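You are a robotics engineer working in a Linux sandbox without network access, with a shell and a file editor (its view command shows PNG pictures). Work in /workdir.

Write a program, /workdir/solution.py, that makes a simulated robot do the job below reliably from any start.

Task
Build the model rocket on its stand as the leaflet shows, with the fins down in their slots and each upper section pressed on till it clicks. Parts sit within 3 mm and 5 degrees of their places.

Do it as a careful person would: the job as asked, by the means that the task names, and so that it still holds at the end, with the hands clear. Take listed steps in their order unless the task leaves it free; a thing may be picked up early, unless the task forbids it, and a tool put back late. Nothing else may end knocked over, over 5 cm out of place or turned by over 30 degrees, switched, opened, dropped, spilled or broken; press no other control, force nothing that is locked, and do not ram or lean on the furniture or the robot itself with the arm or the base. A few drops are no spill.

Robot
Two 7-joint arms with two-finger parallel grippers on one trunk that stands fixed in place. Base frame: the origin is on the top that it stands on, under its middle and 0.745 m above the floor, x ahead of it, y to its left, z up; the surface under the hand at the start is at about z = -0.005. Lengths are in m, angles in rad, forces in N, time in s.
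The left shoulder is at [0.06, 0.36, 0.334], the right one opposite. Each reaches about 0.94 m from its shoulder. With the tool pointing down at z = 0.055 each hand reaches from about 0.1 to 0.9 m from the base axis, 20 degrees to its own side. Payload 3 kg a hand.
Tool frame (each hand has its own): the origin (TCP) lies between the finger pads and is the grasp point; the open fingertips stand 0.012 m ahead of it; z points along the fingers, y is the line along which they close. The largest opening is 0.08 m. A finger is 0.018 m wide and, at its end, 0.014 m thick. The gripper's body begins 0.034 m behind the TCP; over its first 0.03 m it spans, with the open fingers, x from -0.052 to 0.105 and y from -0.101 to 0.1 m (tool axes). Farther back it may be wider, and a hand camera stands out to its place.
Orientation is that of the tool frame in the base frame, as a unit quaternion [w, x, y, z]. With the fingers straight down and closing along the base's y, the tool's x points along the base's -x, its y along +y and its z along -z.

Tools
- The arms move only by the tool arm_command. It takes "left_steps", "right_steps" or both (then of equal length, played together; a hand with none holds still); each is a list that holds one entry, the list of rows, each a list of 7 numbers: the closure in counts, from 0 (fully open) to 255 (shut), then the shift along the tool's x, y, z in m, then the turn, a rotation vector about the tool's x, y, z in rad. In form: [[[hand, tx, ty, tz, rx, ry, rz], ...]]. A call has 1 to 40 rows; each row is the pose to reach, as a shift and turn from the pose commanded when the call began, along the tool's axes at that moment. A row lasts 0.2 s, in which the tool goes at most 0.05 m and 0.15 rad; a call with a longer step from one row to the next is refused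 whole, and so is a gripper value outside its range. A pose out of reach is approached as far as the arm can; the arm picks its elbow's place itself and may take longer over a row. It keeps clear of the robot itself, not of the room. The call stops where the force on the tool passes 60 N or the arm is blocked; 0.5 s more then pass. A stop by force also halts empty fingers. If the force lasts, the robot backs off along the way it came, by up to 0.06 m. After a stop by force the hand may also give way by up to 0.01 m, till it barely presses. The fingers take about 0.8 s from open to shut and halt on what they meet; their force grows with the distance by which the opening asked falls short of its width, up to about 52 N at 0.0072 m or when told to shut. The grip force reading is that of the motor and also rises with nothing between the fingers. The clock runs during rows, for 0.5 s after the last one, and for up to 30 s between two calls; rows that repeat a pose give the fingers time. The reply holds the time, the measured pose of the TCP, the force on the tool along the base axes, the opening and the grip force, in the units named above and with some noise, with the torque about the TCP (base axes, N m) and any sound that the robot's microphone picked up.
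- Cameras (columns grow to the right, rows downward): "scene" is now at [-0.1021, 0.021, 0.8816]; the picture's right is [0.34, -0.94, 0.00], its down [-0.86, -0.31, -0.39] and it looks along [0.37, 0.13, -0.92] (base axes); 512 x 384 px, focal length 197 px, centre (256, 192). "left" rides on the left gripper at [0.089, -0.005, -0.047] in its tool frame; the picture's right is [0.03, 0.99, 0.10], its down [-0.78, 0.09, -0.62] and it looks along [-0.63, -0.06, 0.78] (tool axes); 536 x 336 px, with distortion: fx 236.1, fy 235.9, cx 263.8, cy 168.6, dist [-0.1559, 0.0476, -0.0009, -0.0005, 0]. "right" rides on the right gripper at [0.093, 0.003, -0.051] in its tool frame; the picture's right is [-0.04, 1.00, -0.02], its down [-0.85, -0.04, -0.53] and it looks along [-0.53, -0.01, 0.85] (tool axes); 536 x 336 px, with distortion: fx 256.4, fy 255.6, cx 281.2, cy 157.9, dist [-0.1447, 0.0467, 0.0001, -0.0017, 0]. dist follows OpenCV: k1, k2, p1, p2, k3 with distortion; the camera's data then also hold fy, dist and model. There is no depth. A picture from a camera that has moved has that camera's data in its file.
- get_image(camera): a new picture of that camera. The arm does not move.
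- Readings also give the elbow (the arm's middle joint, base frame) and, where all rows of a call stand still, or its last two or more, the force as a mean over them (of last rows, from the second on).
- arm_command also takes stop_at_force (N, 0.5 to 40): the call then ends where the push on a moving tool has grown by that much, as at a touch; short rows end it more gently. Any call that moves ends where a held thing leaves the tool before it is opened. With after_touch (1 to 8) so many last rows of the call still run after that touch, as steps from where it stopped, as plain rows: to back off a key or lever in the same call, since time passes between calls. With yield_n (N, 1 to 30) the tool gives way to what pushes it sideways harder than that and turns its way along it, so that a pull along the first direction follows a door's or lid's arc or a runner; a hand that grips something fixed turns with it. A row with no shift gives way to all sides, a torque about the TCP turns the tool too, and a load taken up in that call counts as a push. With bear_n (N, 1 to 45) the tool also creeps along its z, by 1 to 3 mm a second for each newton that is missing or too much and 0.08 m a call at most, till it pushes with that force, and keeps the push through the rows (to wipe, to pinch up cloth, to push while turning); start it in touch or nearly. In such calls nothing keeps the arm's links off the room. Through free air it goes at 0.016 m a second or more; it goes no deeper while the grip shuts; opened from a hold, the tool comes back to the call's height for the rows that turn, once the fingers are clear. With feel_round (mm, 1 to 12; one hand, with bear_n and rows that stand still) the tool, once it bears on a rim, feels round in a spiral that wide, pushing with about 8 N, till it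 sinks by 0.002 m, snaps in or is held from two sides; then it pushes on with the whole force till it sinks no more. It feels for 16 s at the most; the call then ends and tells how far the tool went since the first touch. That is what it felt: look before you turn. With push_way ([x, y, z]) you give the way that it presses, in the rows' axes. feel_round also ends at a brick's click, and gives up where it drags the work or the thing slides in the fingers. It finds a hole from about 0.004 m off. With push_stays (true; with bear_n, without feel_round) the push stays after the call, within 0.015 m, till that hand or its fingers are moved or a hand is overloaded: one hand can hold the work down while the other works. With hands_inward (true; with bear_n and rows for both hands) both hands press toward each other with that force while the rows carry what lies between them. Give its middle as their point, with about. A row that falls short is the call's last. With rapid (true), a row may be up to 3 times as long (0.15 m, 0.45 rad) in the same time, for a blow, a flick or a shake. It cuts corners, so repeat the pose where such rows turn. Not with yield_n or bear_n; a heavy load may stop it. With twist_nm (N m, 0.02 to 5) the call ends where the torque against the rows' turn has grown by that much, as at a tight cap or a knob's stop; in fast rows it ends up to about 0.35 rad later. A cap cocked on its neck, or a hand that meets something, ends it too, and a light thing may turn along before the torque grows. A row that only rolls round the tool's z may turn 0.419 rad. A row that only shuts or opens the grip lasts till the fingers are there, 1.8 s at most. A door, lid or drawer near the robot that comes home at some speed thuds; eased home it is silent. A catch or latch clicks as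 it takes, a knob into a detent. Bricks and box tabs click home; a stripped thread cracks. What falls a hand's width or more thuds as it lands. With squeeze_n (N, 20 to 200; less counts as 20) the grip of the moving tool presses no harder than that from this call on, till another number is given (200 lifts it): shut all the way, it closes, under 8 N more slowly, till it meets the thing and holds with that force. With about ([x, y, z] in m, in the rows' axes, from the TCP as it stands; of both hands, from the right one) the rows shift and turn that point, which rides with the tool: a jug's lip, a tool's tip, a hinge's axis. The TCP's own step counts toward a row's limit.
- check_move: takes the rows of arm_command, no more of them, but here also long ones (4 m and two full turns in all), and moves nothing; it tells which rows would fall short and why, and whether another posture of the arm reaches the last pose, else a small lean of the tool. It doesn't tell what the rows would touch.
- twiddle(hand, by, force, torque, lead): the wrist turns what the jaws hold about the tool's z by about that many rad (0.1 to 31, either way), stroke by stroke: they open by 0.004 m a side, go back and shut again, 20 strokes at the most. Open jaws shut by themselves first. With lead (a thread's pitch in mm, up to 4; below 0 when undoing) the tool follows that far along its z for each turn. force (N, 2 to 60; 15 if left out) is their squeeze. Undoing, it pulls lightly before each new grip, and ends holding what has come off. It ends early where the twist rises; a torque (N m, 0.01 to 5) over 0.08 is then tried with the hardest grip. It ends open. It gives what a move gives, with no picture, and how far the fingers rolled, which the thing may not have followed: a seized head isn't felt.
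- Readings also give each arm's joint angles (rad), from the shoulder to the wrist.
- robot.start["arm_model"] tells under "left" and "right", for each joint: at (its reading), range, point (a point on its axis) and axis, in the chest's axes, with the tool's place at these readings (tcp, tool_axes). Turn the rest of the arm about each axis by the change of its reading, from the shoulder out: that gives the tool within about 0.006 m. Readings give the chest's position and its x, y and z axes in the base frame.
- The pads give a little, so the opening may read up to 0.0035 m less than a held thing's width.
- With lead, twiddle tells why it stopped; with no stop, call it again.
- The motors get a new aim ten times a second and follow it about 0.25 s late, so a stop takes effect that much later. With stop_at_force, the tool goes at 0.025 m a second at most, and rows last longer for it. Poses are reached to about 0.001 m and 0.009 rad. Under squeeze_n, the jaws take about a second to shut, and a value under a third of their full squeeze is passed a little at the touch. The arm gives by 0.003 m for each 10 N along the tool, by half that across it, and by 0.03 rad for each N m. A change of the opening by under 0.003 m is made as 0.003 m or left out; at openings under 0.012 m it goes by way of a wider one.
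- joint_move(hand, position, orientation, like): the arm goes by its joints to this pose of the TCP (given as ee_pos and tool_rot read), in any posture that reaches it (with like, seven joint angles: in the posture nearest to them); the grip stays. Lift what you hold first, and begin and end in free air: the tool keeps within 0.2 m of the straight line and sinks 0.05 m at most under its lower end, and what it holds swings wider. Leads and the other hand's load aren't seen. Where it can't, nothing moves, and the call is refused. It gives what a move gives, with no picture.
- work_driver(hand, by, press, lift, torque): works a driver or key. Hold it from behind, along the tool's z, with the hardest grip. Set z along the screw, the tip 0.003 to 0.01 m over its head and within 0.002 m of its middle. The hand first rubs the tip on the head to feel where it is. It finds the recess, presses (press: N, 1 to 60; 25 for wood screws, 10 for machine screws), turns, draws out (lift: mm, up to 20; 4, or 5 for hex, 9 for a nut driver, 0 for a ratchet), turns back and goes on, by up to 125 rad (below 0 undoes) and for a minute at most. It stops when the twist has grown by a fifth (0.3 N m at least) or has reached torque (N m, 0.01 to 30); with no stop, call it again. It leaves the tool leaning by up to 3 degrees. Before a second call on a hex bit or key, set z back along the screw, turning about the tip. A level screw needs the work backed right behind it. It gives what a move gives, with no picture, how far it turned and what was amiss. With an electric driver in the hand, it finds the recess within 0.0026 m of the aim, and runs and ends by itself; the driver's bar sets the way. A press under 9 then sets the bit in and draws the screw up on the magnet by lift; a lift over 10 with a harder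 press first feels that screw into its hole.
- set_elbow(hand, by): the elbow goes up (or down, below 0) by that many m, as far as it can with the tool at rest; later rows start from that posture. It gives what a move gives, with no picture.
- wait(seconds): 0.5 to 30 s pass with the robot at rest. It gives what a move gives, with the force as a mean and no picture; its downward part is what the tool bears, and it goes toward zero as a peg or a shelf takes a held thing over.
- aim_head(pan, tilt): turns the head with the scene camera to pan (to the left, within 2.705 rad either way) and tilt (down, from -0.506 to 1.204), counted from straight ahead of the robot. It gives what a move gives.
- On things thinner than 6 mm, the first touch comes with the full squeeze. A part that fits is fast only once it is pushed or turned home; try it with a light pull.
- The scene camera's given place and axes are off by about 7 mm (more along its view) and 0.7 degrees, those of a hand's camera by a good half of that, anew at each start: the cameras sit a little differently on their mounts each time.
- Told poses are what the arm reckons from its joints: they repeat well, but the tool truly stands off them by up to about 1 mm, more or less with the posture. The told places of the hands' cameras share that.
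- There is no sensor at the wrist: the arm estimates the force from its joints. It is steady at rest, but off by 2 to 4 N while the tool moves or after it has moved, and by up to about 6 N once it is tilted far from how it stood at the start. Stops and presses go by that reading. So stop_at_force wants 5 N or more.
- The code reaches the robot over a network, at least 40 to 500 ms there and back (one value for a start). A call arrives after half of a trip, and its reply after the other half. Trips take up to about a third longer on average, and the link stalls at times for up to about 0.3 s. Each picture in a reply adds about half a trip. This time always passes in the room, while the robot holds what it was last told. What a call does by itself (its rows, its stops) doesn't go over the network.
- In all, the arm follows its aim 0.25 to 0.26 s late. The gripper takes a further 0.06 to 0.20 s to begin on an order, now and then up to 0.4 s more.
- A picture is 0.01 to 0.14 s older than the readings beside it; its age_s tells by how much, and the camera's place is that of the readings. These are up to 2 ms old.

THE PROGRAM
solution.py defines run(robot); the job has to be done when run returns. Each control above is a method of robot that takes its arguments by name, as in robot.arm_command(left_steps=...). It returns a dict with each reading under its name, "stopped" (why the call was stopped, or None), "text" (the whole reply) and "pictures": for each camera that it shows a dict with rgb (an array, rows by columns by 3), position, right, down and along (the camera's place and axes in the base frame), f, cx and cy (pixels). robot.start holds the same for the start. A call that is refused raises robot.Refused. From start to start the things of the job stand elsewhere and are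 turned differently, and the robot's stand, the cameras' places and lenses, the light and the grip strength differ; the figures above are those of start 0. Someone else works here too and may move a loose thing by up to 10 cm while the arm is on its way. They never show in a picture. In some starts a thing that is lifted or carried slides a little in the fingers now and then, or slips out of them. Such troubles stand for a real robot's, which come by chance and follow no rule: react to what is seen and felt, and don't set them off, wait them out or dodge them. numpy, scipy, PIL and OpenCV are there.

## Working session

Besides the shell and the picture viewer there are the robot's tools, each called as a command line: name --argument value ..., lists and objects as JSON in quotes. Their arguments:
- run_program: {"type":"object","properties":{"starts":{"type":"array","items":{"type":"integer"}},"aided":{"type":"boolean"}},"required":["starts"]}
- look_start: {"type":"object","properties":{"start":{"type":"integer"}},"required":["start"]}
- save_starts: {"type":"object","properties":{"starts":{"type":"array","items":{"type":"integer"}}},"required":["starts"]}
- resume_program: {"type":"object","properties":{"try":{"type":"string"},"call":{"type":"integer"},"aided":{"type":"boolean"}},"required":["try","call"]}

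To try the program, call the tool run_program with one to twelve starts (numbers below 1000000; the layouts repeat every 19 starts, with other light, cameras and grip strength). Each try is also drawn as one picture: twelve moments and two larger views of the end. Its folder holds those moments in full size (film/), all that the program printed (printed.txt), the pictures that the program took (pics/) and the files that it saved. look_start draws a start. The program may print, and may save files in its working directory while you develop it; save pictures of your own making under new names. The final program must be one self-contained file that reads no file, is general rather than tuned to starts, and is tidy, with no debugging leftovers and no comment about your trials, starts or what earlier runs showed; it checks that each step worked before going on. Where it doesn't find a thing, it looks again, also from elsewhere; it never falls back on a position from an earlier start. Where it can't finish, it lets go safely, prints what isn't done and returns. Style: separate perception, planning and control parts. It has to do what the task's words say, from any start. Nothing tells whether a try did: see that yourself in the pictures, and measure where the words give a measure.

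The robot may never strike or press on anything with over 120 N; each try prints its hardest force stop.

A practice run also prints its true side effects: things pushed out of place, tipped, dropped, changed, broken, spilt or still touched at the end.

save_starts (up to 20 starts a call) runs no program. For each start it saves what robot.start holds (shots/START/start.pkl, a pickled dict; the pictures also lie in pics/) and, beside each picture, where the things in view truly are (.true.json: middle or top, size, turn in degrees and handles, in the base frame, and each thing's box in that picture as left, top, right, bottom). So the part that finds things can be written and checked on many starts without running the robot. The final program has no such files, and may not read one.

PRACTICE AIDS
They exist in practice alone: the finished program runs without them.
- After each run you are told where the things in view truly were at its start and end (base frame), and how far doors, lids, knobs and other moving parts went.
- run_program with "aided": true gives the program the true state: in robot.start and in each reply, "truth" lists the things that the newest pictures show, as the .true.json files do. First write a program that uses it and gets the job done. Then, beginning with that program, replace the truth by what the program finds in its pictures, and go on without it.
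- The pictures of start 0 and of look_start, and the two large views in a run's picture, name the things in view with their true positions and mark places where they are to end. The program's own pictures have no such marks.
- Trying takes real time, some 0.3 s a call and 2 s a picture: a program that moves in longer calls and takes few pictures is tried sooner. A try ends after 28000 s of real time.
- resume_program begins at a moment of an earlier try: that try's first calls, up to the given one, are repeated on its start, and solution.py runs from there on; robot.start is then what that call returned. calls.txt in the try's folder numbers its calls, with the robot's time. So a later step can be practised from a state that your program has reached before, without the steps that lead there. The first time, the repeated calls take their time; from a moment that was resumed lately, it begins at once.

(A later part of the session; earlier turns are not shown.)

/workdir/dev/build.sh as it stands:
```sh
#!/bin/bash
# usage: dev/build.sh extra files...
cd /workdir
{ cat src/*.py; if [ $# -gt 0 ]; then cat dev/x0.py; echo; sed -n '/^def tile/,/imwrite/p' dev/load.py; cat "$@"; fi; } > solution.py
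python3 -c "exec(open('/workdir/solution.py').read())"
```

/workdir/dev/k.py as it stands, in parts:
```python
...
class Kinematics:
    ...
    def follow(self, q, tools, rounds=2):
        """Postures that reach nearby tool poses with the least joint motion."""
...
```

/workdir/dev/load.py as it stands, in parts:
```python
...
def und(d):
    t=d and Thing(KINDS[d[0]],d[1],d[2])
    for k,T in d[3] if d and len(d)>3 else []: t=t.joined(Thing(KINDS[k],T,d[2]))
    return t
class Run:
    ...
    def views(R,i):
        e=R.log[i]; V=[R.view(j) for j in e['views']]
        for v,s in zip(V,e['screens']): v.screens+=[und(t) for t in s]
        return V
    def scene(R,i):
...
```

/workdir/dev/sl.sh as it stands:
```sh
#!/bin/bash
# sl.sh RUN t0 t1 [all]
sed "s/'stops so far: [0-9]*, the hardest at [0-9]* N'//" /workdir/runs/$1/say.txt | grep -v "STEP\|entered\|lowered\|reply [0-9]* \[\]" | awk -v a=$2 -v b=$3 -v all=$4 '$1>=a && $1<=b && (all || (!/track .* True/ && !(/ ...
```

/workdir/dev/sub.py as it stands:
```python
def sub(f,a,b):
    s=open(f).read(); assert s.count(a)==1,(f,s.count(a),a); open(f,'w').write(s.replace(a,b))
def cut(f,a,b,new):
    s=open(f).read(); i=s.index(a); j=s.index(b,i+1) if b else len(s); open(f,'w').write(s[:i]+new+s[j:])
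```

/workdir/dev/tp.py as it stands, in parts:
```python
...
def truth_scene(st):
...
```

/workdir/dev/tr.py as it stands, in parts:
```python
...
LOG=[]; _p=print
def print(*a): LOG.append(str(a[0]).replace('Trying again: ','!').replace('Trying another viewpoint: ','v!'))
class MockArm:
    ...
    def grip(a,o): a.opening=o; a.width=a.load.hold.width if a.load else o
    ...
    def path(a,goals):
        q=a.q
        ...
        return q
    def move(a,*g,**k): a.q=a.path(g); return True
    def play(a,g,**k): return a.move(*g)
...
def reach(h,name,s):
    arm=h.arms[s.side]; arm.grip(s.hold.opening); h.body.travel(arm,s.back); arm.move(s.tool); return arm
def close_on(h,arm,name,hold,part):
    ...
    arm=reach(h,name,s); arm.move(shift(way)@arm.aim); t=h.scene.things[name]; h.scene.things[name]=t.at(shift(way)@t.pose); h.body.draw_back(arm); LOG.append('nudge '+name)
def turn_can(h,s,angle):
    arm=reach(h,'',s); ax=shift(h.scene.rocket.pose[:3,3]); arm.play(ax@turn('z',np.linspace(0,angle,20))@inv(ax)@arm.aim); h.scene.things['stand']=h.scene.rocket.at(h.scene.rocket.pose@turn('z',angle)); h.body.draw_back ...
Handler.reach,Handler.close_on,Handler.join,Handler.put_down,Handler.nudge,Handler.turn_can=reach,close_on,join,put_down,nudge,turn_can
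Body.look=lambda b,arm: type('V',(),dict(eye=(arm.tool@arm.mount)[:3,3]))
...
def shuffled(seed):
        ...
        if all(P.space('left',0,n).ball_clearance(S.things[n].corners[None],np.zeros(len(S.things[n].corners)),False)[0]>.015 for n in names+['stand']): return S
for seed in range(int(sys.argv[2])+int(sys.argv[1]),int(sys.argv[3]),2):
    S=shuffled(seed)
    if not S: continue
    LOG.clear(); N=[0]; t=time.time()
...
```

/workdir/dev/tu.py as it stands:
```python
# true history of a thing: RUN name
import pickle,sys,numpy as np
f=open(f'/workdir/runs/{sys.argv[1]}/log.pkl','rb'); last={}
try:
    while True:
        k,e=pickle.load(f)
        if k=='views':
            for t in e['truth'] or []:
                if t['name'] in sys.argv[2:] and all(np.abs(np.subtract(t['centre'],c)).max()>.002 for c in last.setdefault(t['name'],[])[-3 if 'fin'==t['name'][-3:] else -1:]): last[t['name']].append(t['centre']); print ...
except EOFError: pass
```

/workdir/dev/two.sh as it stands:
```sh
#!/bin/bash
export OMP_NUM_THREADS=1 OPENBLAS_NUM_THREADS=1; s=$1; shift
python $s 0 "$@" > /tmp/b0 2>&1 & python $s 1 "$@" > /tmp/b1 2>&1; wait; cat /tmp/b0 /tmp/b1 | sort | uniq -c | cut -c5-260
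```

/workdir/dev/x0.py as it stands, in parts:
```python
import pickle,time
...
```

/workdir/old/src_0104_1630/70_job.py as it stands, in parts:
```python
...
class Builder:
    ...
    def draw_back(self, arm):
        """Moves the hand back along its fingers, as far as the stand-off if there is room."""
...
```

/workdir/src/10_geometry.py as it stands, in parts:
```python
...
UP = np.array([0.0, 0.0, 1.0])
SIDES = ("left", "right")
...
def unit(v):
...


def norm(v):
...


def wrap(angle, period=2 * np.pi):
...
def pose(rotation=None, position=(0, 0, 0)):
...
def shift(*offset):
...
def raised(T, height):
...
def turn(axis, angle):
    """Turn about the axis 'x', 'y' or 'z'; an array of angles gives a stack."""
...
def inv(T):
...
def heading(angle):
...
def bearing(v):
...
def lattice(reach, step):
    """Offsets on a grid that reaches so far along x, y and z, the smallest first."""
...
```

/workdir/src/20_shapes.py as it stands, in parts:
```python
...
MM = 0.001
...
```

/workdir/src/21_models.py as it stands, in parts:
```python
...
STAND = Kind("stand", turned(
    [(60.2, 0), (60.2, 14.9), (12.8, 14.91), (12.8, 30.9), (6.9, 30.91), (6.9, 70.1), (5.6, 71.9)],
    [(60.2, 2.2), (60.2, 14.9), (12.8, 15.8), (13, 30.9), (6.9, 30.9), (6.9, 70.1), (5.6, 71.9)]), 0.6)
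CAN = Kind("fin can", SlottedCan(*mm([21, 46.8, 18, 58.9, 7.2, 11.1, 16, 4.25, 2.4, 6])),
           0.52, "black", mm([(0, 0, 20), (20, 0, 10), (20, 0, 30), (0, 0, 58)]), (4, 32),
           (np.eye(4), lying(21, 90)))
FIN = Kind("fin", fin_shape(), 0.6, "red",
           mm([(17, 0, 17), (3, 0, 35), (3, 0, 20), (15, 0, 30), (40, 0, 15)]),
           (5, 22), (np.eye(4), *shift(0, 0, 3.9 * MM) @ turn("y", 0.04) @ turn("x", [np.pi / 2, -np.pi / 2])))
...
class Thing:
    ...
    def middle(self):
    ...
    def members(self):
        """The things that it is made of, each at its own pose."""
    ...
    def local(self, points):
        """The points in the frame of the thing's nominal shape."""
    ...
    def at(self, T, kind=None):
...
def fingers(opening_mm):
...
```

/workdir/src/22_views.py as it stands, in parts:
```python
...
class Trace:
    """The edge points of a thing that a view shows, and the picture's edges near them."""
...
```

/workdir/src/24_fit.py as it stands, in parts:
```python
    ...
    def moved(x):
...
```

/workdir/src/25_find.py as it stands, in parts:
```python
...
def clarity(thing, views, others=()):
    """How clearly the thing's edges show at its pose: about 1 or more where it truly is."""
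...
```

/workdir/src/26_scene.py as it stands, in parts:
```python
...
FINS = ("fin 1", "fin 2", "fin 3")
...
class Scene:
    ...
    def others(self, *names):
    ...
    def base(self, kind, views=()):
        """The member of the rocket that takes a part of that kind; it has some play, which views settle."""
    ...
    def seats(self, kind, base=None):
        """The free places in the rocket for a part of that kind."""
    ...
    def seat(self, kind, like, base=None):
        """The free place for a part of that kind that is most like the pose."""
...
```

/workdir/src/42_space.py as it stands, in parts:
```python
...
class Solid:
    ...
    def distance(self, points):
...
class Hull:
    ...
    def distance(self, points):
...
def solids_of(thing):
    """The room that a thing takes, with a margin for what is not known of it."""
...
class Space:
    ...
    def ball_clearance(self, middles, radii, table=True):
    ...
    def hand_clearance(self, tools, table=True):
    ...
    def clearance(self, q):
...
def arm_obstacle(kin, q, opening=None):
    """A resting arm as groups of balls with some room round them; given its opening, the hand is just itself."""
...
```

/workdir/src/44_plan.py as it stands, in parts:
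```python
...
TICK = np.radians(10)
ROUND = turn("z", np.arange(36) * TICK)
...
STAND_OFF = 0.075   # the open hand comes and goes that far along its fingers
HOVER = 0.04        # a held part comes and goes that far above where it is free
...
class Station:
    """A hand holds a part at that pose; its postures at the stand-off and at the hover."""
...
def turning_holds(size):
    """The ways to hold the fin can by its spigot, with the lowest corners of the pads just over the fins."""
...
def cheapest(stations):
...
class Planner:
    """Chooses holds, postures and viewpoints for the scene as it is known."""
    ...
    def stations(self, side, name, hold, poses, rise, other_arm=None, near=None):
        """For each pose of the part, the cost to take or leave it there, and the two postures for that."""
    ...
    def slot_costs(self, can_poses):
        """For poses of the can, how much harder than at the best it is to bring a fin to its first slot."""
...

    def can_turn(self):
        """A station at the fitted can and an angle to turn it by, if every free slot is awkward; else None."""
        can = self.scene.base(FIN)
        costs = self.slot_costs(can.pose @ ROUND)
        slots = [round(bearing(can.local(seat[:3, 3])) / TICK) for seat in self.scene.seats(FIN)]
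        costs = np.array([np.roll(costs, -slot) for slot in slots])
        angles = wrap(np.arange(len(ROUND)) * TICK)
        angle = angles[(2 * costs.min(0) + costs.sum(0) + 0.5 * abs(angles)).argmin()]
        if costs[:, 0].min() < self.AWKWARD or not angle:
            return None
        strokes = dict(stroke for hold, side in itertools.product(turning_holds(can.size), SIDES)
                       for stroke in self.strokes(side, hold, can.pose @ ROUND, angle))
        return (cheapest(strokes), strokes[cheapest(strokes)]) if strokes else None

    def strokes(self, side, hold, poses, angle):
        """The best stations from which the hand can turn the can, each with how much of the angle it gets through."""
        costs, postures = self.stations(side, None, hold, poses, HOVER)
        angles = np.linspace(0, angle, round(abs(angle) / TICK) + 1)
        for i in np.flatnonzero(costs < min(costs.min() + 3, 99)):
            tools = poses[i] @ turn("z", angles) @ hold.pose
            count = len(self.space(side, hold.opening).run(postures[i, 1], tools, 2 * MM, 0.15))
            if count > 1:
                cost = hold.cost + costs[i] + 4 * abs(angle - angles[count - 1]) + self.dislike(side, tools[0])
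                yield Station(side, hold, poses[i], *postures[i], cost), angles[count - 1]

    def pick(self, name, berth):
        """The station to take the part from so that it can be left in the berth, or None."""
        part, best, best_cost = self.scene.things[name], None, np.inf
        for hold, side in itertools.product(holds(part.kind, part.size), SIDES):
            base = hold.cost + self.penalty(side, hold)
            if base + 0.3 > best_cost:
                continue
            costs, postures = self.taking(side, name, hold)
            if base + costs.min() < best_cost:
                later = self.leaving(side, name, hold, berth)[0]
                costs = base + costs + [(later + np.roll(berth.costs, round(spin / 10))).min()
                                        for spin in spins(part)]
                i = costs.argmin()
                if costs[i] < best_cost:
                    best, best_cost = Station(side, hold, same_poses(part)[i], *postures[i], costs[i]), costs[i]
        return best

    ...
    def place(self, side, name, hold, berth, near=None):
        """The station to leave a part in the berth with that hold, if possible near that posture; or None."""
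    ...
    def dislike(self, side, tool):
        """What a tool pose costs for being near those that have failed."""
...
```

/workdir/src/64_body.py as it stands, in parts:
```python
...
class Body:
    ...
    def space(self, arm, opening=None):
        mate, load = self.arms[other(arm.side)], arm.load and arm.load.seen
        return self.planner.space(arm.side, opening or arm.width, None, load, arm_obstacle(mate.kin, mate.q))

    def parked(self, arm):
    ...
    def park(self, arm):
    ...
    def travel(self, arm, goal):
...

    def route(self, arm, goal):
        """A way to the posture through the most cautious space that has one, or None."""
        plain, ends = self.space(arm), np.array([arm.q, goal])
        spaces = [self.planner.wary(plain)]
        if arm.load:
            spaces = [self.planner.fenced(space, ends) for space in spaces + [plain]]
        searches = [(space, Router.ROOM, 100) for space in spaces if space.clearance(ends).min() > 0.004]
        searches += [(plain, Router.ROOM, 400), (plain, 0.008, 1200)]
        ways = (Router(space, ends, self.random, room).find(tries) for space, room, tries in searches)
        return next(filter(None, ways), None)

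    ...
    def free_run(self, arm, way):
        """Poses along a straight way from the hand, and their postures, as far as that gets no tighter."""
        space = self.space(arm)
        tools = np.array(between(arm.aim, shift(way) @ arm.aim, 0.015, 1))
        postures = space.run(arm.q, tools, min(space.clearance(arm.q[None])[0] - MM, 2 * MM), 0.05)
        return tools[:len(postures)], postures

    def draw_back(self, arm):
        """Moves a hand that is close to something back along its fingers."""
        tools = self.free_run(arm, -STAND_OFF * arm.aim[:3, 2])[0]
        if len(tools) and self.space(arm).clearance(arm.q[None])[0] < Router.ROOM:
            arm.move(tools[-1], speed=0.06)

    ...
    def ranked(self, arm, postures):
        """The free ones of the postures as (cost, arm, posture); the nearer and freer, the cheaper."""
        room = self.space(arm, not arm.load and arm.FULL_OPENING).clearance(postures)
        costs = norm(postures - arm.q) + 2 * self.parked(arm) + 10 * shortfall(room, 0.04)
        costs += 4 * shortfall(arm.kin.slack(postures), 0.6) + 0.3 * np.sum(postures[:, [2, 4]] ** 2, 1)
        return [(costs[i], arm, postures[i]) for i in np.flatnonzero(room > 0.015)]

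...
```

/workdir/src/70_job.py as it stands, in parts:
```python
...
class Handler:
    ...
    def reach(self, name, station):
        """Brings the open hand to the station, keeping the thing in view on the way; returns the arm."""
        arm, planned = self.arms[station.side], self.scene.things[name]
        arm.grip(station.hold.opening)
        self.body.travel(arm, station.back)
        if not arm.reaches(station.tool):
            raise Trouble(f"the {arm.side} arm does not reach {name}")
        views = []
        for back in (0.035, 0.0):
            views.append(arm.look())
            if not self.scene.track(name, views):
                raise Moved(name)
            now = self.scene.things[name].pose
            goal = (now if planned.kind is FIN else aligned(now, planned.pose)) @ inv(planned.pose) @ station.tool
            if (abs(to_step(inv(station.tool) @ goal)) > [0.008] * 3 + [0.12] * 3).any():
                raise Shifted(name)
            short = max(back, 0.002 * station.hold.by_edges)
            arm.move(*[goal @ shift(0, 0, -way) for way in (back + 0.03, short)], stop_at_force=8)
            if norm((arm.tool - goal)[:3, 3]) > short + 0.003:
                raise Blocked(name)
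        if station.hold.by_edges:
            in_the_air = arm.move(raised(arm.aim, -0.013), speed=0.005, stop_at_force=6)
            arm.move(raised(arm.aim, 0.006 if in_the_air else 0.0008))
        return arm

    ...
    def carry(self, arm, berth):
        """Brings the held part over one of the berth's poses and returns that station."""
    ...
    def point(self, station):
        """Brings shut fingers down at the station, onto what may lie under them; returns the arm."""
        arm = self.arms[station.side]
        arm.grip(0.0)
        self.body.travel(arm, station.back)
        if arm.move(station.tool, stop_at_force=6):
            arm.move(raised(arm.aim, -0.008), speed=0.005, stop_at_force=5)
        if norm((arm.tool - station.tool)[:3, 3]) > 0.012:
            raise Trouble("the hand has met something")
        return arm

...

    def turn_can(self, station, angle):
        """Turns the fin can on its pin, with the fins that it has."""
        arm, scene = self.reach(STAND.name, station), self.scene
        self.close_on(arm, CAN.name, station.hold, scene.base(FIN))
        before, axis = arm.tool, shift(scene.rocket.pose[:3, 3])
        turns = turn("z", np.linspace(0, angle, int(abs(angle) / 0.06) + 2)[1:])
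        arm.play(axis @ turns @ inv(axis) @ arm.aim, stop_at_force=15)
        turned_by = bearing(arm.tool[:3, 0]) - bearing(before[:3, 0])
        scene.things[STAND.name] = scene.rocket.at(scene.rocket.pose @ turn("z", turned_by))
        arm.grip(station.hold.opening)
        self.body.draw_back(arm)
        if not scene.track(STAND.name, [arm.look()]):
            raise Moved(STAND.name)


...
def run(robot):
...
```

```bash
cd /workdir && export OMP_NUM_THREADS=1 OPENBLAS_NUM_THREADS=1 && python3 - <<'E'
import sys; sys.path.insert(0,'dev')
from sub import sub,cut
f='src/64_body.py'
sub(f,'''        return self.planner.space(arm.side, opening or arm.width, None, load, arm_obstacle(mate.kin, mate.q))
''','''        opening = arm.width if opening is None or load else opening
        return self.planner.space(arm.side, opening, None, load, arm_obstacle(mate.kin, mate.q))
''')
sub(f,'self.space(arm, not arm.load and arm.FULL_OPENING)','self.space(arm, arm.FULL_OPENING)')
sub(f,'''    def route(self, arm, goal):''','''    def approach(self, station):
        """Brings a free hand to the station's stand-off; its fingers move only where they meet nothing."""
        arm = self.arms[station.side]
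        if self.space(arm, station.hold.opening).hand_clearance(arm.tool, table=False) < 0.005:
            self.park(arm)
        arm.grip(station.hold.opening)
        self.travel(arm, station.back)
        return arm

    def route(self, arm, goal):''')
sub(f,'''        """Moves a hand that is close to something back along its fingers."""
        tools = self.free_run(arm, -STAND_OFF * arm.aim[:3, 2])[0]
''','''        """Moves a hand that is close to something back along its fingers or, where there is no room, upward."""
        ways = STAND_OFF * unit([-arm.aim[:3, 2], UP - arm.aim[:3, 2], UP])
        tools = max((self.free_run(arm, way)[0] for way in ways), key=len)
''')
sub(f,'shift(way) @ arm.aim, 0.015, 1)','shift(way) @ arm.aim, 0.016, 1)')
f='src/70_job.py'
sub(f,'''        arm, planned = self.arms[station.side], self.scene.things[name]
        arm.grip(station.hold.opening)
        self.body.travel(arm, station.back)
''','''        arm, planned = self.body.approach(station), self.scene.things[name]
''')
sub(f,'''        arm = self.arms[station.side]
        arm.grip(0.0)
        self.body.travel(arm, station.back)
''','''        arm = self.body.approach(station)
''')
f='src/44_plan.py'
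sub(f,'''        angle = angles[(2 * costs.min(0) + costs.sum(0) + 0.5 * abs(angles)).argmin()]
''','''        angle = angles[(2 * costs.min(0) + costs.sum(0) + 0.5 * abs(angles) + 99 * self.fins_strike(angles)).argmin()]
''')
s=open(f).read()
a=s.index('    def strokes(self'); b=s.index('    def pick(self')
s=s[:a]+'''    def fins_strike(self, angles):
        """For each of the angles, whether a fitted fin would meet something while the can turns that far."""
        rocket = self.scene.rocket
        tips = np.array([member.place(50.7 * (member.kind is FIN), 0, 0)[:3, 3] for member in rocket.members[1:]])
        swept = carry(rocket.pose @ turn("z", np.r_[0, angles]) @ inv(rocket.pose), tips)
        now, *gaps = self.space("left", 0, STAND.name).ball_clearance(swept, np.zeros(len(tips)), False)
        tight = angles[np.array(gaps) < min(now, 0) - 0.004]
        return np.array([((tight * angle > 0) & (abs(tight) <= abs(angle))).any() for angle in angles])

    def strokes(self, side, hold, poses, angle):
        """The best stations from which the hand can turn the can and leave it, each with the angle that it gets to."""
        kin, space = self.kins[side], self.space(side, hold.opening)
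        costs, postures = self.stations(side, None, hold, poses, HOVER)
        angles = np.linspace(0, angle, round(abs(angle) / TICK) + 1)
        for i in np.flatnonzero(costs < min(costs.min() + 3, 99)):
            tools = poses[i] @ turn("z", angles) @ hold.pose
            q = space.run(postures[i, 1], tools, 2 * MM, 0.15)
            exits = kin.follow(q, raised(tools[:len(q)], HOVER), 3)
            last = np.flatnonzero(space.clearance(exits) > 2 * MM).max(initial=0)
            if last:
                cost = hold.cost + costs[i] + 4 * abs(angle - angles[last]) + self.dislike(side, tools[0])
                yield Station(side, hold, poses[i], *postures[i], cost), angles[last]

'''+s[b:]
open(f,'w').write(s)
sub('dev/tr.py','''    S=shuffled(seed)
''','''    S=(moved if os.environ.get('M') else shuffled)(seed)
''')
sub('dev/tr.py','''for seed in range(''','''def moved(seed):
    rng=np.random.default_rng(seed); S=truth_scene(seed%19); P=Planner(S,KINS); orig=dict(S.things); n=rng.choice(os.environ['M'].split(','))
    for _ in range(500):
        S.things=dict(orig); d=heading(rng.uniform(0,6.28))*rng.uniform(.04,.1)
        if seed==59: d=np.array([-.031,.044,0])
        for m in [n]+list(FINS)*(n=='fin holder'): S.things[m]=S.things[m].at(shift(d)@S.things[m].pose)
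        c=S.things[n].corners; solids=sum((solids_of(t) for t in S.others(n,*FINS)+S.clutter if t not in S.robot),[])
        if min(s.distance(c).min() for s in solids)>.005 and min(s.distance(c+UP*.01).min()+s.margin for s in P.trunk)>.005: return S
for seed in range(''')
E
M=stand python3 dev/tr.py 1 58 60;  M=stand timeout 540 dev/two.sh dev/tr.py 0 76 | grep -v "\[\]$"
```

```text
 59 STUCK the fin could not be fitted [0.18 0.28] 109s hops 112 ['turn*1', 'nudge fin 1*30']
  1   1 ok [0.16 0.53] 11s hops 47 ['turn*3']
  1   2 ok [0.21 0.29] 12s hops 58 ['turn*3']
  1   8 ok [0.11 0.03] 9s hops 63 ['turn*1']
  1  10 ok [ 0.2  -0.17] 8s hops 56 ['put coner*1']
  1  12 ok [0.28 0.09] 11s hops 67 ['turn*1']
  1  13 ok [ 0.23 -0.31] 11s hops 69 ['turn*3']
  1  21 ok [0.23 0.16] 10s hops 76 ['turn*1']
  1  28 ok [0.25 0.04] 31s hops 56 ['nudge nose cone*1']
  1  29 ok [ 0.22 -0.13] 10s hops 55 ['put coner*1']
  1  32 ok [ 0.13 -0.2 ] 10s hops 64 ['turn*2']
  1  35 ok [0.19 0.  ] 30s hops 58 ['nudge nose cone*1']
  1  39 ok [0.18 0.54] 10s hops 45 ['turn*2']
  1  46 ok [ 0.19 -0.08] 8s hops 50 ['nudge fin 1*1']
  1  48 ok [ 0.09 -0.1 ] 9s hops 58 ['put coner*1']
  1  51 ok [ 0.22 -0.26] 8s hops 64 ['turn*1']
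  1  52 ok [ 0.14 -0.01] 9s hops 55 ['turn*1']
  1  55 ok [ 0.29 -0.11] 10s hops 75 ['put in 1r*1']
  1  59 STUCK the fin could not be fitted [0.18 0.28] 106s hops 112 ['turn*1', 'nudge fin 1*30']
  1  67 ok [ 0.11 -0.13] 9s hops 53 ['put coner*1']
  1  68 ok [-0.   -0.19] 24s hops 111 ['turn*2', '!fin 1 cannot be brought there as it is held.*1', 'put in 1l*1']
  1  70 ok [ 0.11 -0.19] 18s hops 88 ['nudge fin 1*2', 'turn*2']
  1  75 ok [ 0.39 -0.03] 25s hops 72 ['nudge payload bay*1']
```

```bash
cd /workdir && export OMP_NUM_THREADS=1 OPENBLAS_NUM_THREADS=1 && python3 - <<'E'
import sys; sys.path.insert(0,'dev')
from sub import sub,cut
f='src/44_plan.py'
s=open(f).read()
a=s.index('    def can_turn(self'); b=s.index('    def pick(self')
s=s[:a]+'''    def can_turn(self):
        """If every free slot is awkward, a station at the fitted can and motions that turn it; else None."""
        can = self.scene.base(FIN)
        costs = self.slot_costs(can.pose @ ROUND)
        slots = [round(bearing(can.local(seat[:3, 3])) / TICK) for seat in self.scene.seats(FIN)]
        costs = np.array([np.roll(costs, -slot) for slot in slots])
        angles = wrap(np.arange(len(ROUND)) * TICK)
        angle = angles[(2 * costs.min(0) + costs.sum(0) + 0.5 * abs(angles)).argmin()]
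        if costs[:, 0].min() < self.AWKWARD or not angle:
            return None
        motions = self.swing(angle)
        strokes = dict(stroke for hold, side in itertools.product(turning_holds(can.size), SIDES)
                       for stroke in self.strokes(side, hold, can.pose @ ROUND, motions))
        return (cheapest(strokes), strokes[cheapest(strokes)]) if strokes else None

    def swing(self, angle):
        """Motions that turn the can by the angle; first they ease the stand away from what a fin would strike."""
        rocket, space = self.scene.rocket, self.space("left", 0, STAND.name)
        axis = shift(rocket.pose[:3, 3])
        turns = axis @ turn("z", np.linspace(0, angle, round(abs(angle) / TICK) + 1)) @ inv(axis)
        swept, ways = carry(turns, rocket.corners).reshape(-1, 3), lattice([0.015, 0.015, 0], 0.005)
        gaps = space.ball_clearance(swept + ways[:, None], np.zeros(len(swept)), False)
        return shift(ways[(np.minimum(gaps, -0.004) - 0.3 * norm(ways)).argmax()]) @ turns

    def strokes(self, side, hold, poses, motions):
        """The best stations at the can, each with those of the motions after which the hand can still leave."""
        kin, space = self.kins[side], self.space(side, hold.opening, STAND.name)
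        costs, postures = self.stations(side, None, hold, poses, HOVER)
        for i in np.flatnonzero(costs < min(costs.min() + 3, 99)):
            tools = motions @ poses[i] @ hold.pose
            q = space.run(postures[i, 1], tools, 2 * MM, 0.15)
            exits = kin.follow(q, raised(tools[:len(q)], HOVER), 3)
            count = np.flatnonzero(space.clearance(exits) > 2 * MM).max(initial=0) + 1
            if count > 1:
                cost = hold.cost + costs[i] + 0.7 * (len(motions) - count) + self.dislike(side, tools[0])
                yield Station(side, hold, poses[i], *postures[i], cost), motions[:count]

'''+s[b:]
open(f,'w').write(s)
f='src/70_job.py'
s=open(f).read()
a=s.index('    def turn_can(self'); b=s.index('        arm.grip(station.hold.opening)',a)
s=s[:a]+'''    def turn_can(self, station, motions):
        """Turns the fin can on its pin, with the fins that it has."""
        arm, scene = self.reach(STAND.name, station), self.scene
        self.close_on(arm, CAN.name, station.hold, scene.base(FIN))
        before, drift = arm.tool, shift((scene.rocket.pose - station.part)[:3, 3])
        arm.move(*drift @ motions @ inv(drift) @ arm.aim, speed=0.02, stop_at_force=15)
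        scene.things[STAND.name] = scene.rocket.at(arm.tool @ inv(before) @ scene.rocket.pose)
'''+s[b:]
open(f,'w').write(s)
s=open('dev/tr.py').read()
a=s.index('def turn_can'); b=s.index('Handler.reach,')
s=s[:a]+'''def turn_can(h,s,m):
    arm=reach(h,'',s); arm.play(m@arm.aim); r=h.scene.rocket; h.scene.things['stand']=r.at(m[-1]@r.pose); h.body.draw_back(arm); LOG.append('turn %d %.0fmm'%(len(m)*10-10,norm(m[0,:3,3])*1000))
'''+s[b:]
s=s.replace("arm=h.arms[s.side]; arm.grip(s.hold.opening); h.body.travel(arm,s.back);","arm=h.body.approach(s);")
open('dev/tr.py','w').write(s)
E
export M=stand; (for s in 59 1 13 39; do python3 dev/tr.py 0 $s $((s+1)); done) & (for s in 2 32 68 70 8; do python3 dev/tr.py 0 $s $((s+1)); done); wait
```

```text
 59 ok [0.2  0.28] 12s hops 63 ['turn 100 16mm*1', 'turn 90 0mm*1']
  2 ok [0.21 0.29] 12s hops 58 ['turn 30 0mm*1', 'turn 90 0mm*1', 'turn 30 0mm*1']
 32 ok [ 0.13 -0.2 ] 10s hops 65 ['turn 80 5mm*1', 'turn 40 0mm*1']
  1 ok [0.16 0.53] 11s hops 48 ['turn 80 0mm*3']
 13 ok [ 0.23 -0.31] 11s hops 69 ['turn 40 0mm*1', 'turn 80 0mm*1', 'turn 40 0mm*1']
 39 ok [0.18 0.54] 11s hops 45 ['turn 80 0mm*1', 'turn 70 0mm*1']
 68 ok [-0.   -0.19] 24s hops 113 ['turn 60 0mm*1', 'turn 50 0mm*1', '!fin 1 cannot be brought there as it is held.*1', 'put in 1l*1']
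 70 ok [ 0.11 -0.19] 19s hops 88 ['nudge fin 1*2', 'turn 70 0mm*1', 'turn 40 0mm*1']
  8 ok [0.11 0.03] 8s hops 63 ['turn 120 0mm*1']
```

```bash
cd /workdir && dev/build.sh dev/trace.py
```

```text
(no output)
```

run_program --starts '[59,70,77,68]' --aided true

```text
start 59: the program ran to its end; ended at 966 s after 559 calls; force stops 0; side effects: none; picture: runs/031_start59/film.png
truly, at the start (base frame, m): rocket stand middle [0.212, 0.236, 0.033], turned -12.0 degrees; fin can middle [0.292, -0.188, 0.026], turned -7.0 degrees; rocket fin middle [0.276, -0.252, 0.025], turned 37.0 degrees; rocket fin middle [0.307, -0.292, 0.025], turned 37.0 degrees; rocket fin middle [0.33, -0.338, 0.025], turned 39.0 degrees; body tube middle [0.421, 0.059, 0.018], turned -69.0 degrees; payload bay middle [0.304, -0.031, 0.016], turned -23.0 degrees; nose cone middle [0.226, -0.105, 0.012], turned -57.0 degrees; leaflet middle [0.604, 0.263, 0.122], turned 49.0 degrees; leaflet middle [0.623, -0.174, 0.122], turned -93.0 degrees; planet carrier middle [0.419, -0.477, 0.011], turned -140.0 degrees; leaflet middle [0.606, -0.613, 0.122], turned -109.0 degrees; fin holder middle [0.308, -0.291, 0.007], turned -53.0 degrees; stub antenna middle [0.83, 0.289, 0.014], turned 93.0 degrees; flight camera middle [0.877, 0.191, 0.008], turned 101.0 degrees; ring gear middle [0.269, -0.553, 0.013], turned -39.0 degrees
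truly, at the end (base frame, m): rocket stand middle [0.212, 0.236, 0.033], turned -12.0 degrees; fin can middle [0.213, 0.236, 0.057], turned -141.0 degrees; rocket fin middle [0.235, 0.208, 0.053], turned -51.0 degrees; rocket fin middle [0.225, 0.268, 0.053], turned 69.0 degrees; rocket fin middle [0.178, 0.23, 0.053], turned -171.0 degrees; body tube middle [0.213, 0.236, 0.12], turned -31.0 degrees; payload bay middle [0.213, 0.236, 0.185], turned -60.0 degrees; nose cone middle [0.213, 0.236, 0.235], turned -49.0 degrees
t 966 cpu 106 calls 558 pics 85 pecks [0, 0, 1, 1, 0, 0, 0] grip 66
131 Trying again: fin can has slipped out of the fingers.
205 Trying again: fin can has slipped out of the fingers.
262 put_down
445 turn_can
568 turn_can
908 refused
959 The rocket is built.

start 70: the program ran to its end; ended at 596 s after 423 calls; force stops 0; side effects: none; picture: runs/031_start70/film.png
truly, at the start (base frame, m): rocket stand middle [0.17, -0.243, 0.034], turned -1.0 degrees; fin can middle [0.236, 0.122, 0.027], turned 112.0 degrees; rocket fin middle [0.28, -0.118, 0.025], turned -9.0 degrees; rocket fin middle [0.272, -0.166, 0.025], turned -9.0 degrees; body tube middle [0.058, 0.166, 0.019], turned -139.0 degrees; payload bay middle [0.376, -0.025, 0.017], turned 148.0 degrees; nose cone middle [0.162, -0.027, 0.012], turned 55.0 degrees; planet carrier middle [0.417, -0.477, 0.01], turned -130.0 degrees; ring gear middle [0.296, -0.493, 0.011], turned -44.0 degrees; leaflet middle [0.565, -0.094, 0.129], turned -85.0 degrees; leaflet middle [0.616, -0.532, 0.129], turned -85.0 degrees; gearbox bridge middle [0.458, -0.588, 0.001], turned -99.0 degrees; gearbox base middle [0.3, -0.689, 0.026], turned -103.0 degrees; fin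 holder middle [0.281, -0.118, 0.006], turned -99.0 degrees
truly, at the end (base frame, m): rocket stand middle [0.177, -0.237, 0.034], turned -1.0 degrees; fin can middle [0.176, -0.237, 0.06], turned 39.0 degrees; rocket fin middle [0.213, -0.23, 0.056], turned 9.0 degrees; rocket fin middle [0.163, -0.272, 0.056], turned -111.0 degrees; rocket fin middle [0.153, -0.207, 0.056], turned 129.0 degrees; body tube middle [0.176, -0.237, 0.128], turned 72.0 degrees; payload bay middle [0.176, -0.237, 0.196], turned -64.0 degrees; nose cone middle [0.176, -0.237, 0.25], turned 50.0 degrees
t 596 cpu 81 calls 422 pics 74 pecks [0, 0, 0, 0, 0, 0, 0] grip 65
246 turn_can
270 TRUE stand moved [5.0, 5.0, 0.0]
270 turn_can
444 ['heard: thud']
445 Trying again: payload bay has slipped out of the fingers.
554 refused
590 The rocket is built.

start 77: the program ran to its end; ended at 655 s after 374 calls; force stops 0; side effects: none; picture: runs/031_start77/film.png
truly, at the start (base frame, m): rocket stand middle [0.255, 0.54, 0.028], turned 13.0 degrees; fin can middle [0.289, 0.749, 0.022], turned -65.0 degrees; rocket fin middle [0.469, 0.379, 0.02], turned -48.0 degrees; rocket fin middle [0.434, 0.347, 0.02], turned -48.0 degrees; rocket fin middle [0.398, 0.316, 0.02], turned -48.0 degrees; body tube middle [0.53, 0.639, 0.013], turned -146.0 degrees; payload bay middle [0.422, 0.539, 0.011], turned -9.0 degrees; nose cone middle [0.497, 0.497, 0.006], turned -99.0 degrees; leaflet middle [0.548, -0.061, 0.117], turned -99.0 degrees; planet carrier middle [0.405, 0.006, 0.004], turned -82.0 degrees; fin holder middle [0.434, 0.346, 0.0], turned -138.0 degrees; leaflet middle [0.646, 0.378, 0.117], turned -101.0 degrees; gearbox bridge middle [0.363, -0.177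, -0.005], turned -85.0 degrees; ring gear middle [0.214, 0.088, 0.005], turned -147.0 degrees
truly, at the end (base frame, m): rocket stand middle [0.254, 0.54, 0.028], turned 13.0 degrees; fin can middle [0.254, 0.539, 0.055], turned 58.0 degrees; rocket fin middle [0.221, 0.56, 0.051], turned 148.0 degrees; rocket fin middle [0.288, 0.558, 0.051], turned 28.0 degrees; body tube middle [0.254, 0.539, 0.125], turned 90.0 degrees; payload bay middle [0.254, 0.539, 0.195], turned 80.0 degrees; nose cone middle [0.254, 0.539, 0.25], turned 89.0 degrees
t 655 cpu 64 calls 374 pics 67 pecks [0, 2, 1, 1, 0, 0, 0] grip 38
317 turn_can
649 The rocket is built.

start 68: the program ran to its end; ended at 952 s after 595 calls; force stops 0; side effects: none; picture: runs/031_start68/film.png
truly, at the start (base frame, m): rocket stand middle [0.086, -0.198, 0.028], turned -20.0 degrees; fin can middle [0.131, 0.115, 0.021], turned -172.0 degrees; rocket fin middle [0.317, -0.135, 0.02], turned 8.0 degrees; rocket fin middle [0.324, -0.183, 0.02], turned 8.0 degrees; rocket fin middle [0.33, -0.231, 0.02], turned 8.0 degrees; body tube middle [0.378, 0.047, 0.013], turned -89.0 degrees; payload bay middle [0.268, 0.154, 0.011], turned -68.0 degrees; nose cone middle [0.218, 0.068, 0.007], turned 175.0 degrees; ring gear middle [0.288, -0.514, 0.007], turned -139.0 degrees; leaflet middle [0.554, -0.208, 0.119], turned -88.0 degrees; planet carrier middle [0.404, -0.572, 0.006], turned -87.0 degrees; leaflet middle [0.559, -0.643, 0.119], turned -88.0 degrees; fin holder middle [0.325, -0.183, 0.002], turned -82.0 degrees; leaflet middle [0.56, 0.24, 0.119], turned 103.0 degrees; gearbox base middle [0.216, -0.701, 0.019], turned -34.0 degrees; deck plate middle [0.815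, -0.158, 0.011], turned 146.0 degrees
truly, at the end (base frame, m): rocket stand middle [0.087, -0.19, 0.028], turned -20.0 degrees; fin can middle [0.087, -0.191, 0.053], turned 48.0 degrees; rocket fin middle [0.061, -0.167, 0.049], turned 138.0 degrees; rocket fin middle [0.121, -0.18, 0.049], turned 18.0 degrees; body tube middle [0.087, -0.191, 0.117], turned 10.0 degrees; payload bay middle [0.087, -0.191, 0.183], turned 30.0 degrees; nose cone middle [0.087, -0.191, 0.234], turned -23.0 degrees
t 951 cpu 81 calls 594 pics 82 pecks [0, 2, 0, 0, 0, 0, 0] grip 29
147 refused
300 turn_can
335 TRUE stand moved [0.0, 4.0, 0.0]
338 turn_can
457 turn_can
487 TRUE stand moved [0.0, 5.0, 0.0]
490 turn_can
800 Trying again: the fingers have not closed on nose cone.
829 Trying again: nose cone is not where it was.
940 The rocket is built.
```

```bash
cd /workdir && export OMP_NUM_THREADS=1 OPENBLAS_NUM_THREADS=1 && W=170 dev/sl.sh 031_start68 770 880 all; python3 dev/tu.py 031_start68 'nose cone' | head; echo;  W=170 dev/sl.sh 031_start59 100 300 all | grep -v "track.*True"; python3 dev/tu.py 031_start59 'fin can' | head -12
```

```text
 788.8 track 79 nose cone True [-0.7, -0.3, -0.6] [-0.0, -0.1, 0.0] clar 1.13 pts [203]
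 793.4 track 80 nose cone True [-0.0, 0.0, -0.1] [-0.0, -0.1, -0.0] clar 0.52 pts [203, 235]
 800.4 >>> Trying again: the fingers have not closed on nose cone.
 802.8 --- reach call 507 nose cone left lean -72 hold 0.0 cost 2.7 
 829.0 track 81 nose cone False [0.0, 0.0, 0.0] [0.0, 0.0, 0.0] clar -0.00 pts [198]
 829.0 >>> Trying again: nose cone is not where it was.
 855.9 survey 82 3 {'nose cone': [0.161, 0.042, 0.006]} missing []
 855.9 --- reach call 537 nose cone left lean -72 hold 0.0 cost 2.7 
 867.9 track 83 nose cone True [-1.1, 0.1, 0.5] [0.0, -0.0, -0.3] clar 1.16 pts [198]
 872.4 track 84 nose cone True [-0.2, -0.1, -0.1] [0.0, -0.0, -0.0] clar 1.14 pts [198, 233]
3 nose cone [0.218, 0.068, 0.007] 175.0 94
793 nose cone [0.16, 0.042, 0.007] -53.0 94
882 nose cone [0.159, 0.042, 0.066] -53.0 94
900 nose cone [0.086, -0.192, 0.323] -23.0 0
910 nose cone [0.085, -0.191, 0.261] -23.0 0
918 nose cone [0.086, -0.19, 0.248] -23.0 1
940 nose cone [0.087, -0.191, 0.234] -23.0 0

 102.6 gauge [-0.002  0.955] -> -0.0021 0.9555 [0.213 0.236 0.032]
 102.6 --- reach call 51 fin can right lean -30 hold 0.9 cost 1.7 
 130.0    reply 67 ['stopped in row 3 (right hand): the held thing left the tool; the commanded pose is now the measured one']
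 131.3 >>> Trying again: fin can has slipped out of the fingers.
 149.0 survey 10 3 {'fin can': [0.239, -0.193, 0.018]} missing []
 149.0 --- reach call 82 fin can left lean 80 hold 3.5 cost 4.2 
 199.8 in_hand 13 fin can  [0.1, 0.0, -0.1] [0.1, -0.2, -0.0] clar 1.22 w 0.0388
 203.5    reply 102 ['stopped (left hand): the held thing left the tool; the commanded pose is now the measured one']
 204.9 >>> Trying again: fin can has slipped out of the fingers.
 219.8 survey 20 3 {'fin can': [0.228, -0.154, 0.018]} missing []
 219.8 --- reach call 113 fin can left lean -100 hold 5.0 cost 9.0 
 262.2 in_hand 23 fin can  [-0.3, 0.0, 0.2] [-0.0, -0.2, -0.0] clar 1.51 w 0.0386
 262.2 --- put_down call 127
 270.7 in_hand 24 fin can  [-0.3, 0.0, 0.1] [-0.0, -0.1, -0.0] clar 1.58 w 0.0386
 278.5    stop {'speed': 0.008, 'stop_at_force': 5} [0.3, -0.1, 6.9] [-0.8 -1.1  0.3]
 282.3 --- reach call 138 fin can right lean -40 hold 1.1 cost 1.7 
3 fin can [0.292, -0.188, 0.026] -7.0 0
136 fin can [0.239, -0.193, 0.018] -87.0 90
200 fin can [0.239, -0.192, 0.078] -87.0 90
210 fin can [0.229, -0.155, 0.018] 73.0 90
262 fin can [0.229, -0.155, 0.078] 73.0 90
271 fin can [0.392, -0.137, 0.062] -150.0 91
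306 fin can [0.391, -0.138, 0.018] -151.0 90
321 fin can [0.391, -0.138, 0.078] -151.0 91
332 fin can [0.213, 0.236, 0.136] 21.0 1
341 fin can [0.212, 0.236, 0.113] 21.0 1
345 fin can [0.211, 0.236, 0.099] 21.0 1
366 fin can [0.212, 0.236, 0.057] 21.0 0
```

```bash
cd /workdir && export OMP_NUM_THREADS=1 OPENBLAS_NUM_THREADS=1 && grep -n "def clarity" -B1 -A22 src/25_find.py; cat > /tmp/a.py <<'E'
exec(open('/workdir/dev/load.py').read())
for f in sorted(glob.glob('runs/0[23]*/log.pkl'))[int(sys.argv[1])::2]:
    R=Run(f.split('/')[1])
    for i,e in enumerate(R.log):
        if e['what']=='track' and len(e['views'])>1:
            a=und(e['after']); V=R.views(i); o=R.scene(i).others(e['name']); c=clarity(a,V[-1:],o)
            if c<.6 and clarity(a,V,o)>.48: print('%.2f'%c,R.name,i,e['name'],'all %.2f'%clarity(a,V,o),[len(Trace(v,a,o).points) for v in V],[(t['name'],round(float(norm(t['centre'][:2]-a.middle[:2])),3)) for t in V[-1].truth or [] if e['name'][-4:] in t['name']])
E
dev/two.sh /tmp/a.py
```

```text
42-
43:def clarity(thing, views, others=()):
44-    """How clearly the thing's edges show at its pose: about 1 or more where it truly is."""
45-    return edge_support(traces(thing, views, others))[0] / thing.kind.clarity
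46-
47-
48-def points_shown(thing, views, others=()):
49-    return sum(len(trace.points) for trace in traces(thing, views, others))
50-
51-
52-def likeness(thing, views, others=(), enough=200):
53-    """Its clarity, less where little of it shows or it lacks its colour. Black may look grey in the glare."""
54-    coloured = (0.6 if thing.kind.colour == "black" else 0.3) + 1.2 * colour_share(thing, views, others)
55-    return clarity(thing, views, others) * min(1, points_shown(thing, views, others) / enough) * min(1, coloured)
56-
57-
58-def nearest_views(point, views, others, count=3):
59-    showing = (view for view in sorted(views, key=lambda view: norm(view.eye - point))
60-               if view.frames(point, 12) and view.shows(point[None], others)[0])
61-    return list(itertools.islice(showing, count))
62-
63-
64-def thin_out(points, merit, distance):
65-    """The best points that keep that distance from each other, best first."""
  1 -0.01 031_start68 80 nose cone all 0.52 [203, 235] [('nose cone', 0.063)]
  1 -0.06 027_start53 1 stand all 0.71 [302, 381, 398] [('rocket stand', 0.056)]
  1 0.00 021_start31 59 fin 3 all 1.38 [16, 0] []
  1 0.00 022_start34 120 stand all 1.14 [283, 245, 9] [('rocket stand', 0.001)]
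  1 0.00 030_start59 107 nose cone all 1.19 [60, 205, 0] [('nose cone', 0.001)]
  1 0.00 030_start59 139 nose cone all 1.18 [61, 205, 0] [('nose cone', 0.001)]
  1 0.00 030_start59 219 nose cone all 1.18 [62, 205, 0] [('nose cone', 0.001)]
  1 0.00 030_start59 269 nose cone all 1.18 [63, 205, 0] [('nose cone', 0.0)]
  1 0.00 030_start59 79 nose cone all 1.20 [63, 205, 0] [('nose cone', 0.0)]
  1 0.02 025_start52 1 stand all 0.72 [302, 379, 380] [('rocket stand', 0.064)]
  1 0.41 027_start58 61 stand all 1.01 [59, 58] [('rocket stand', 0.002)]
```

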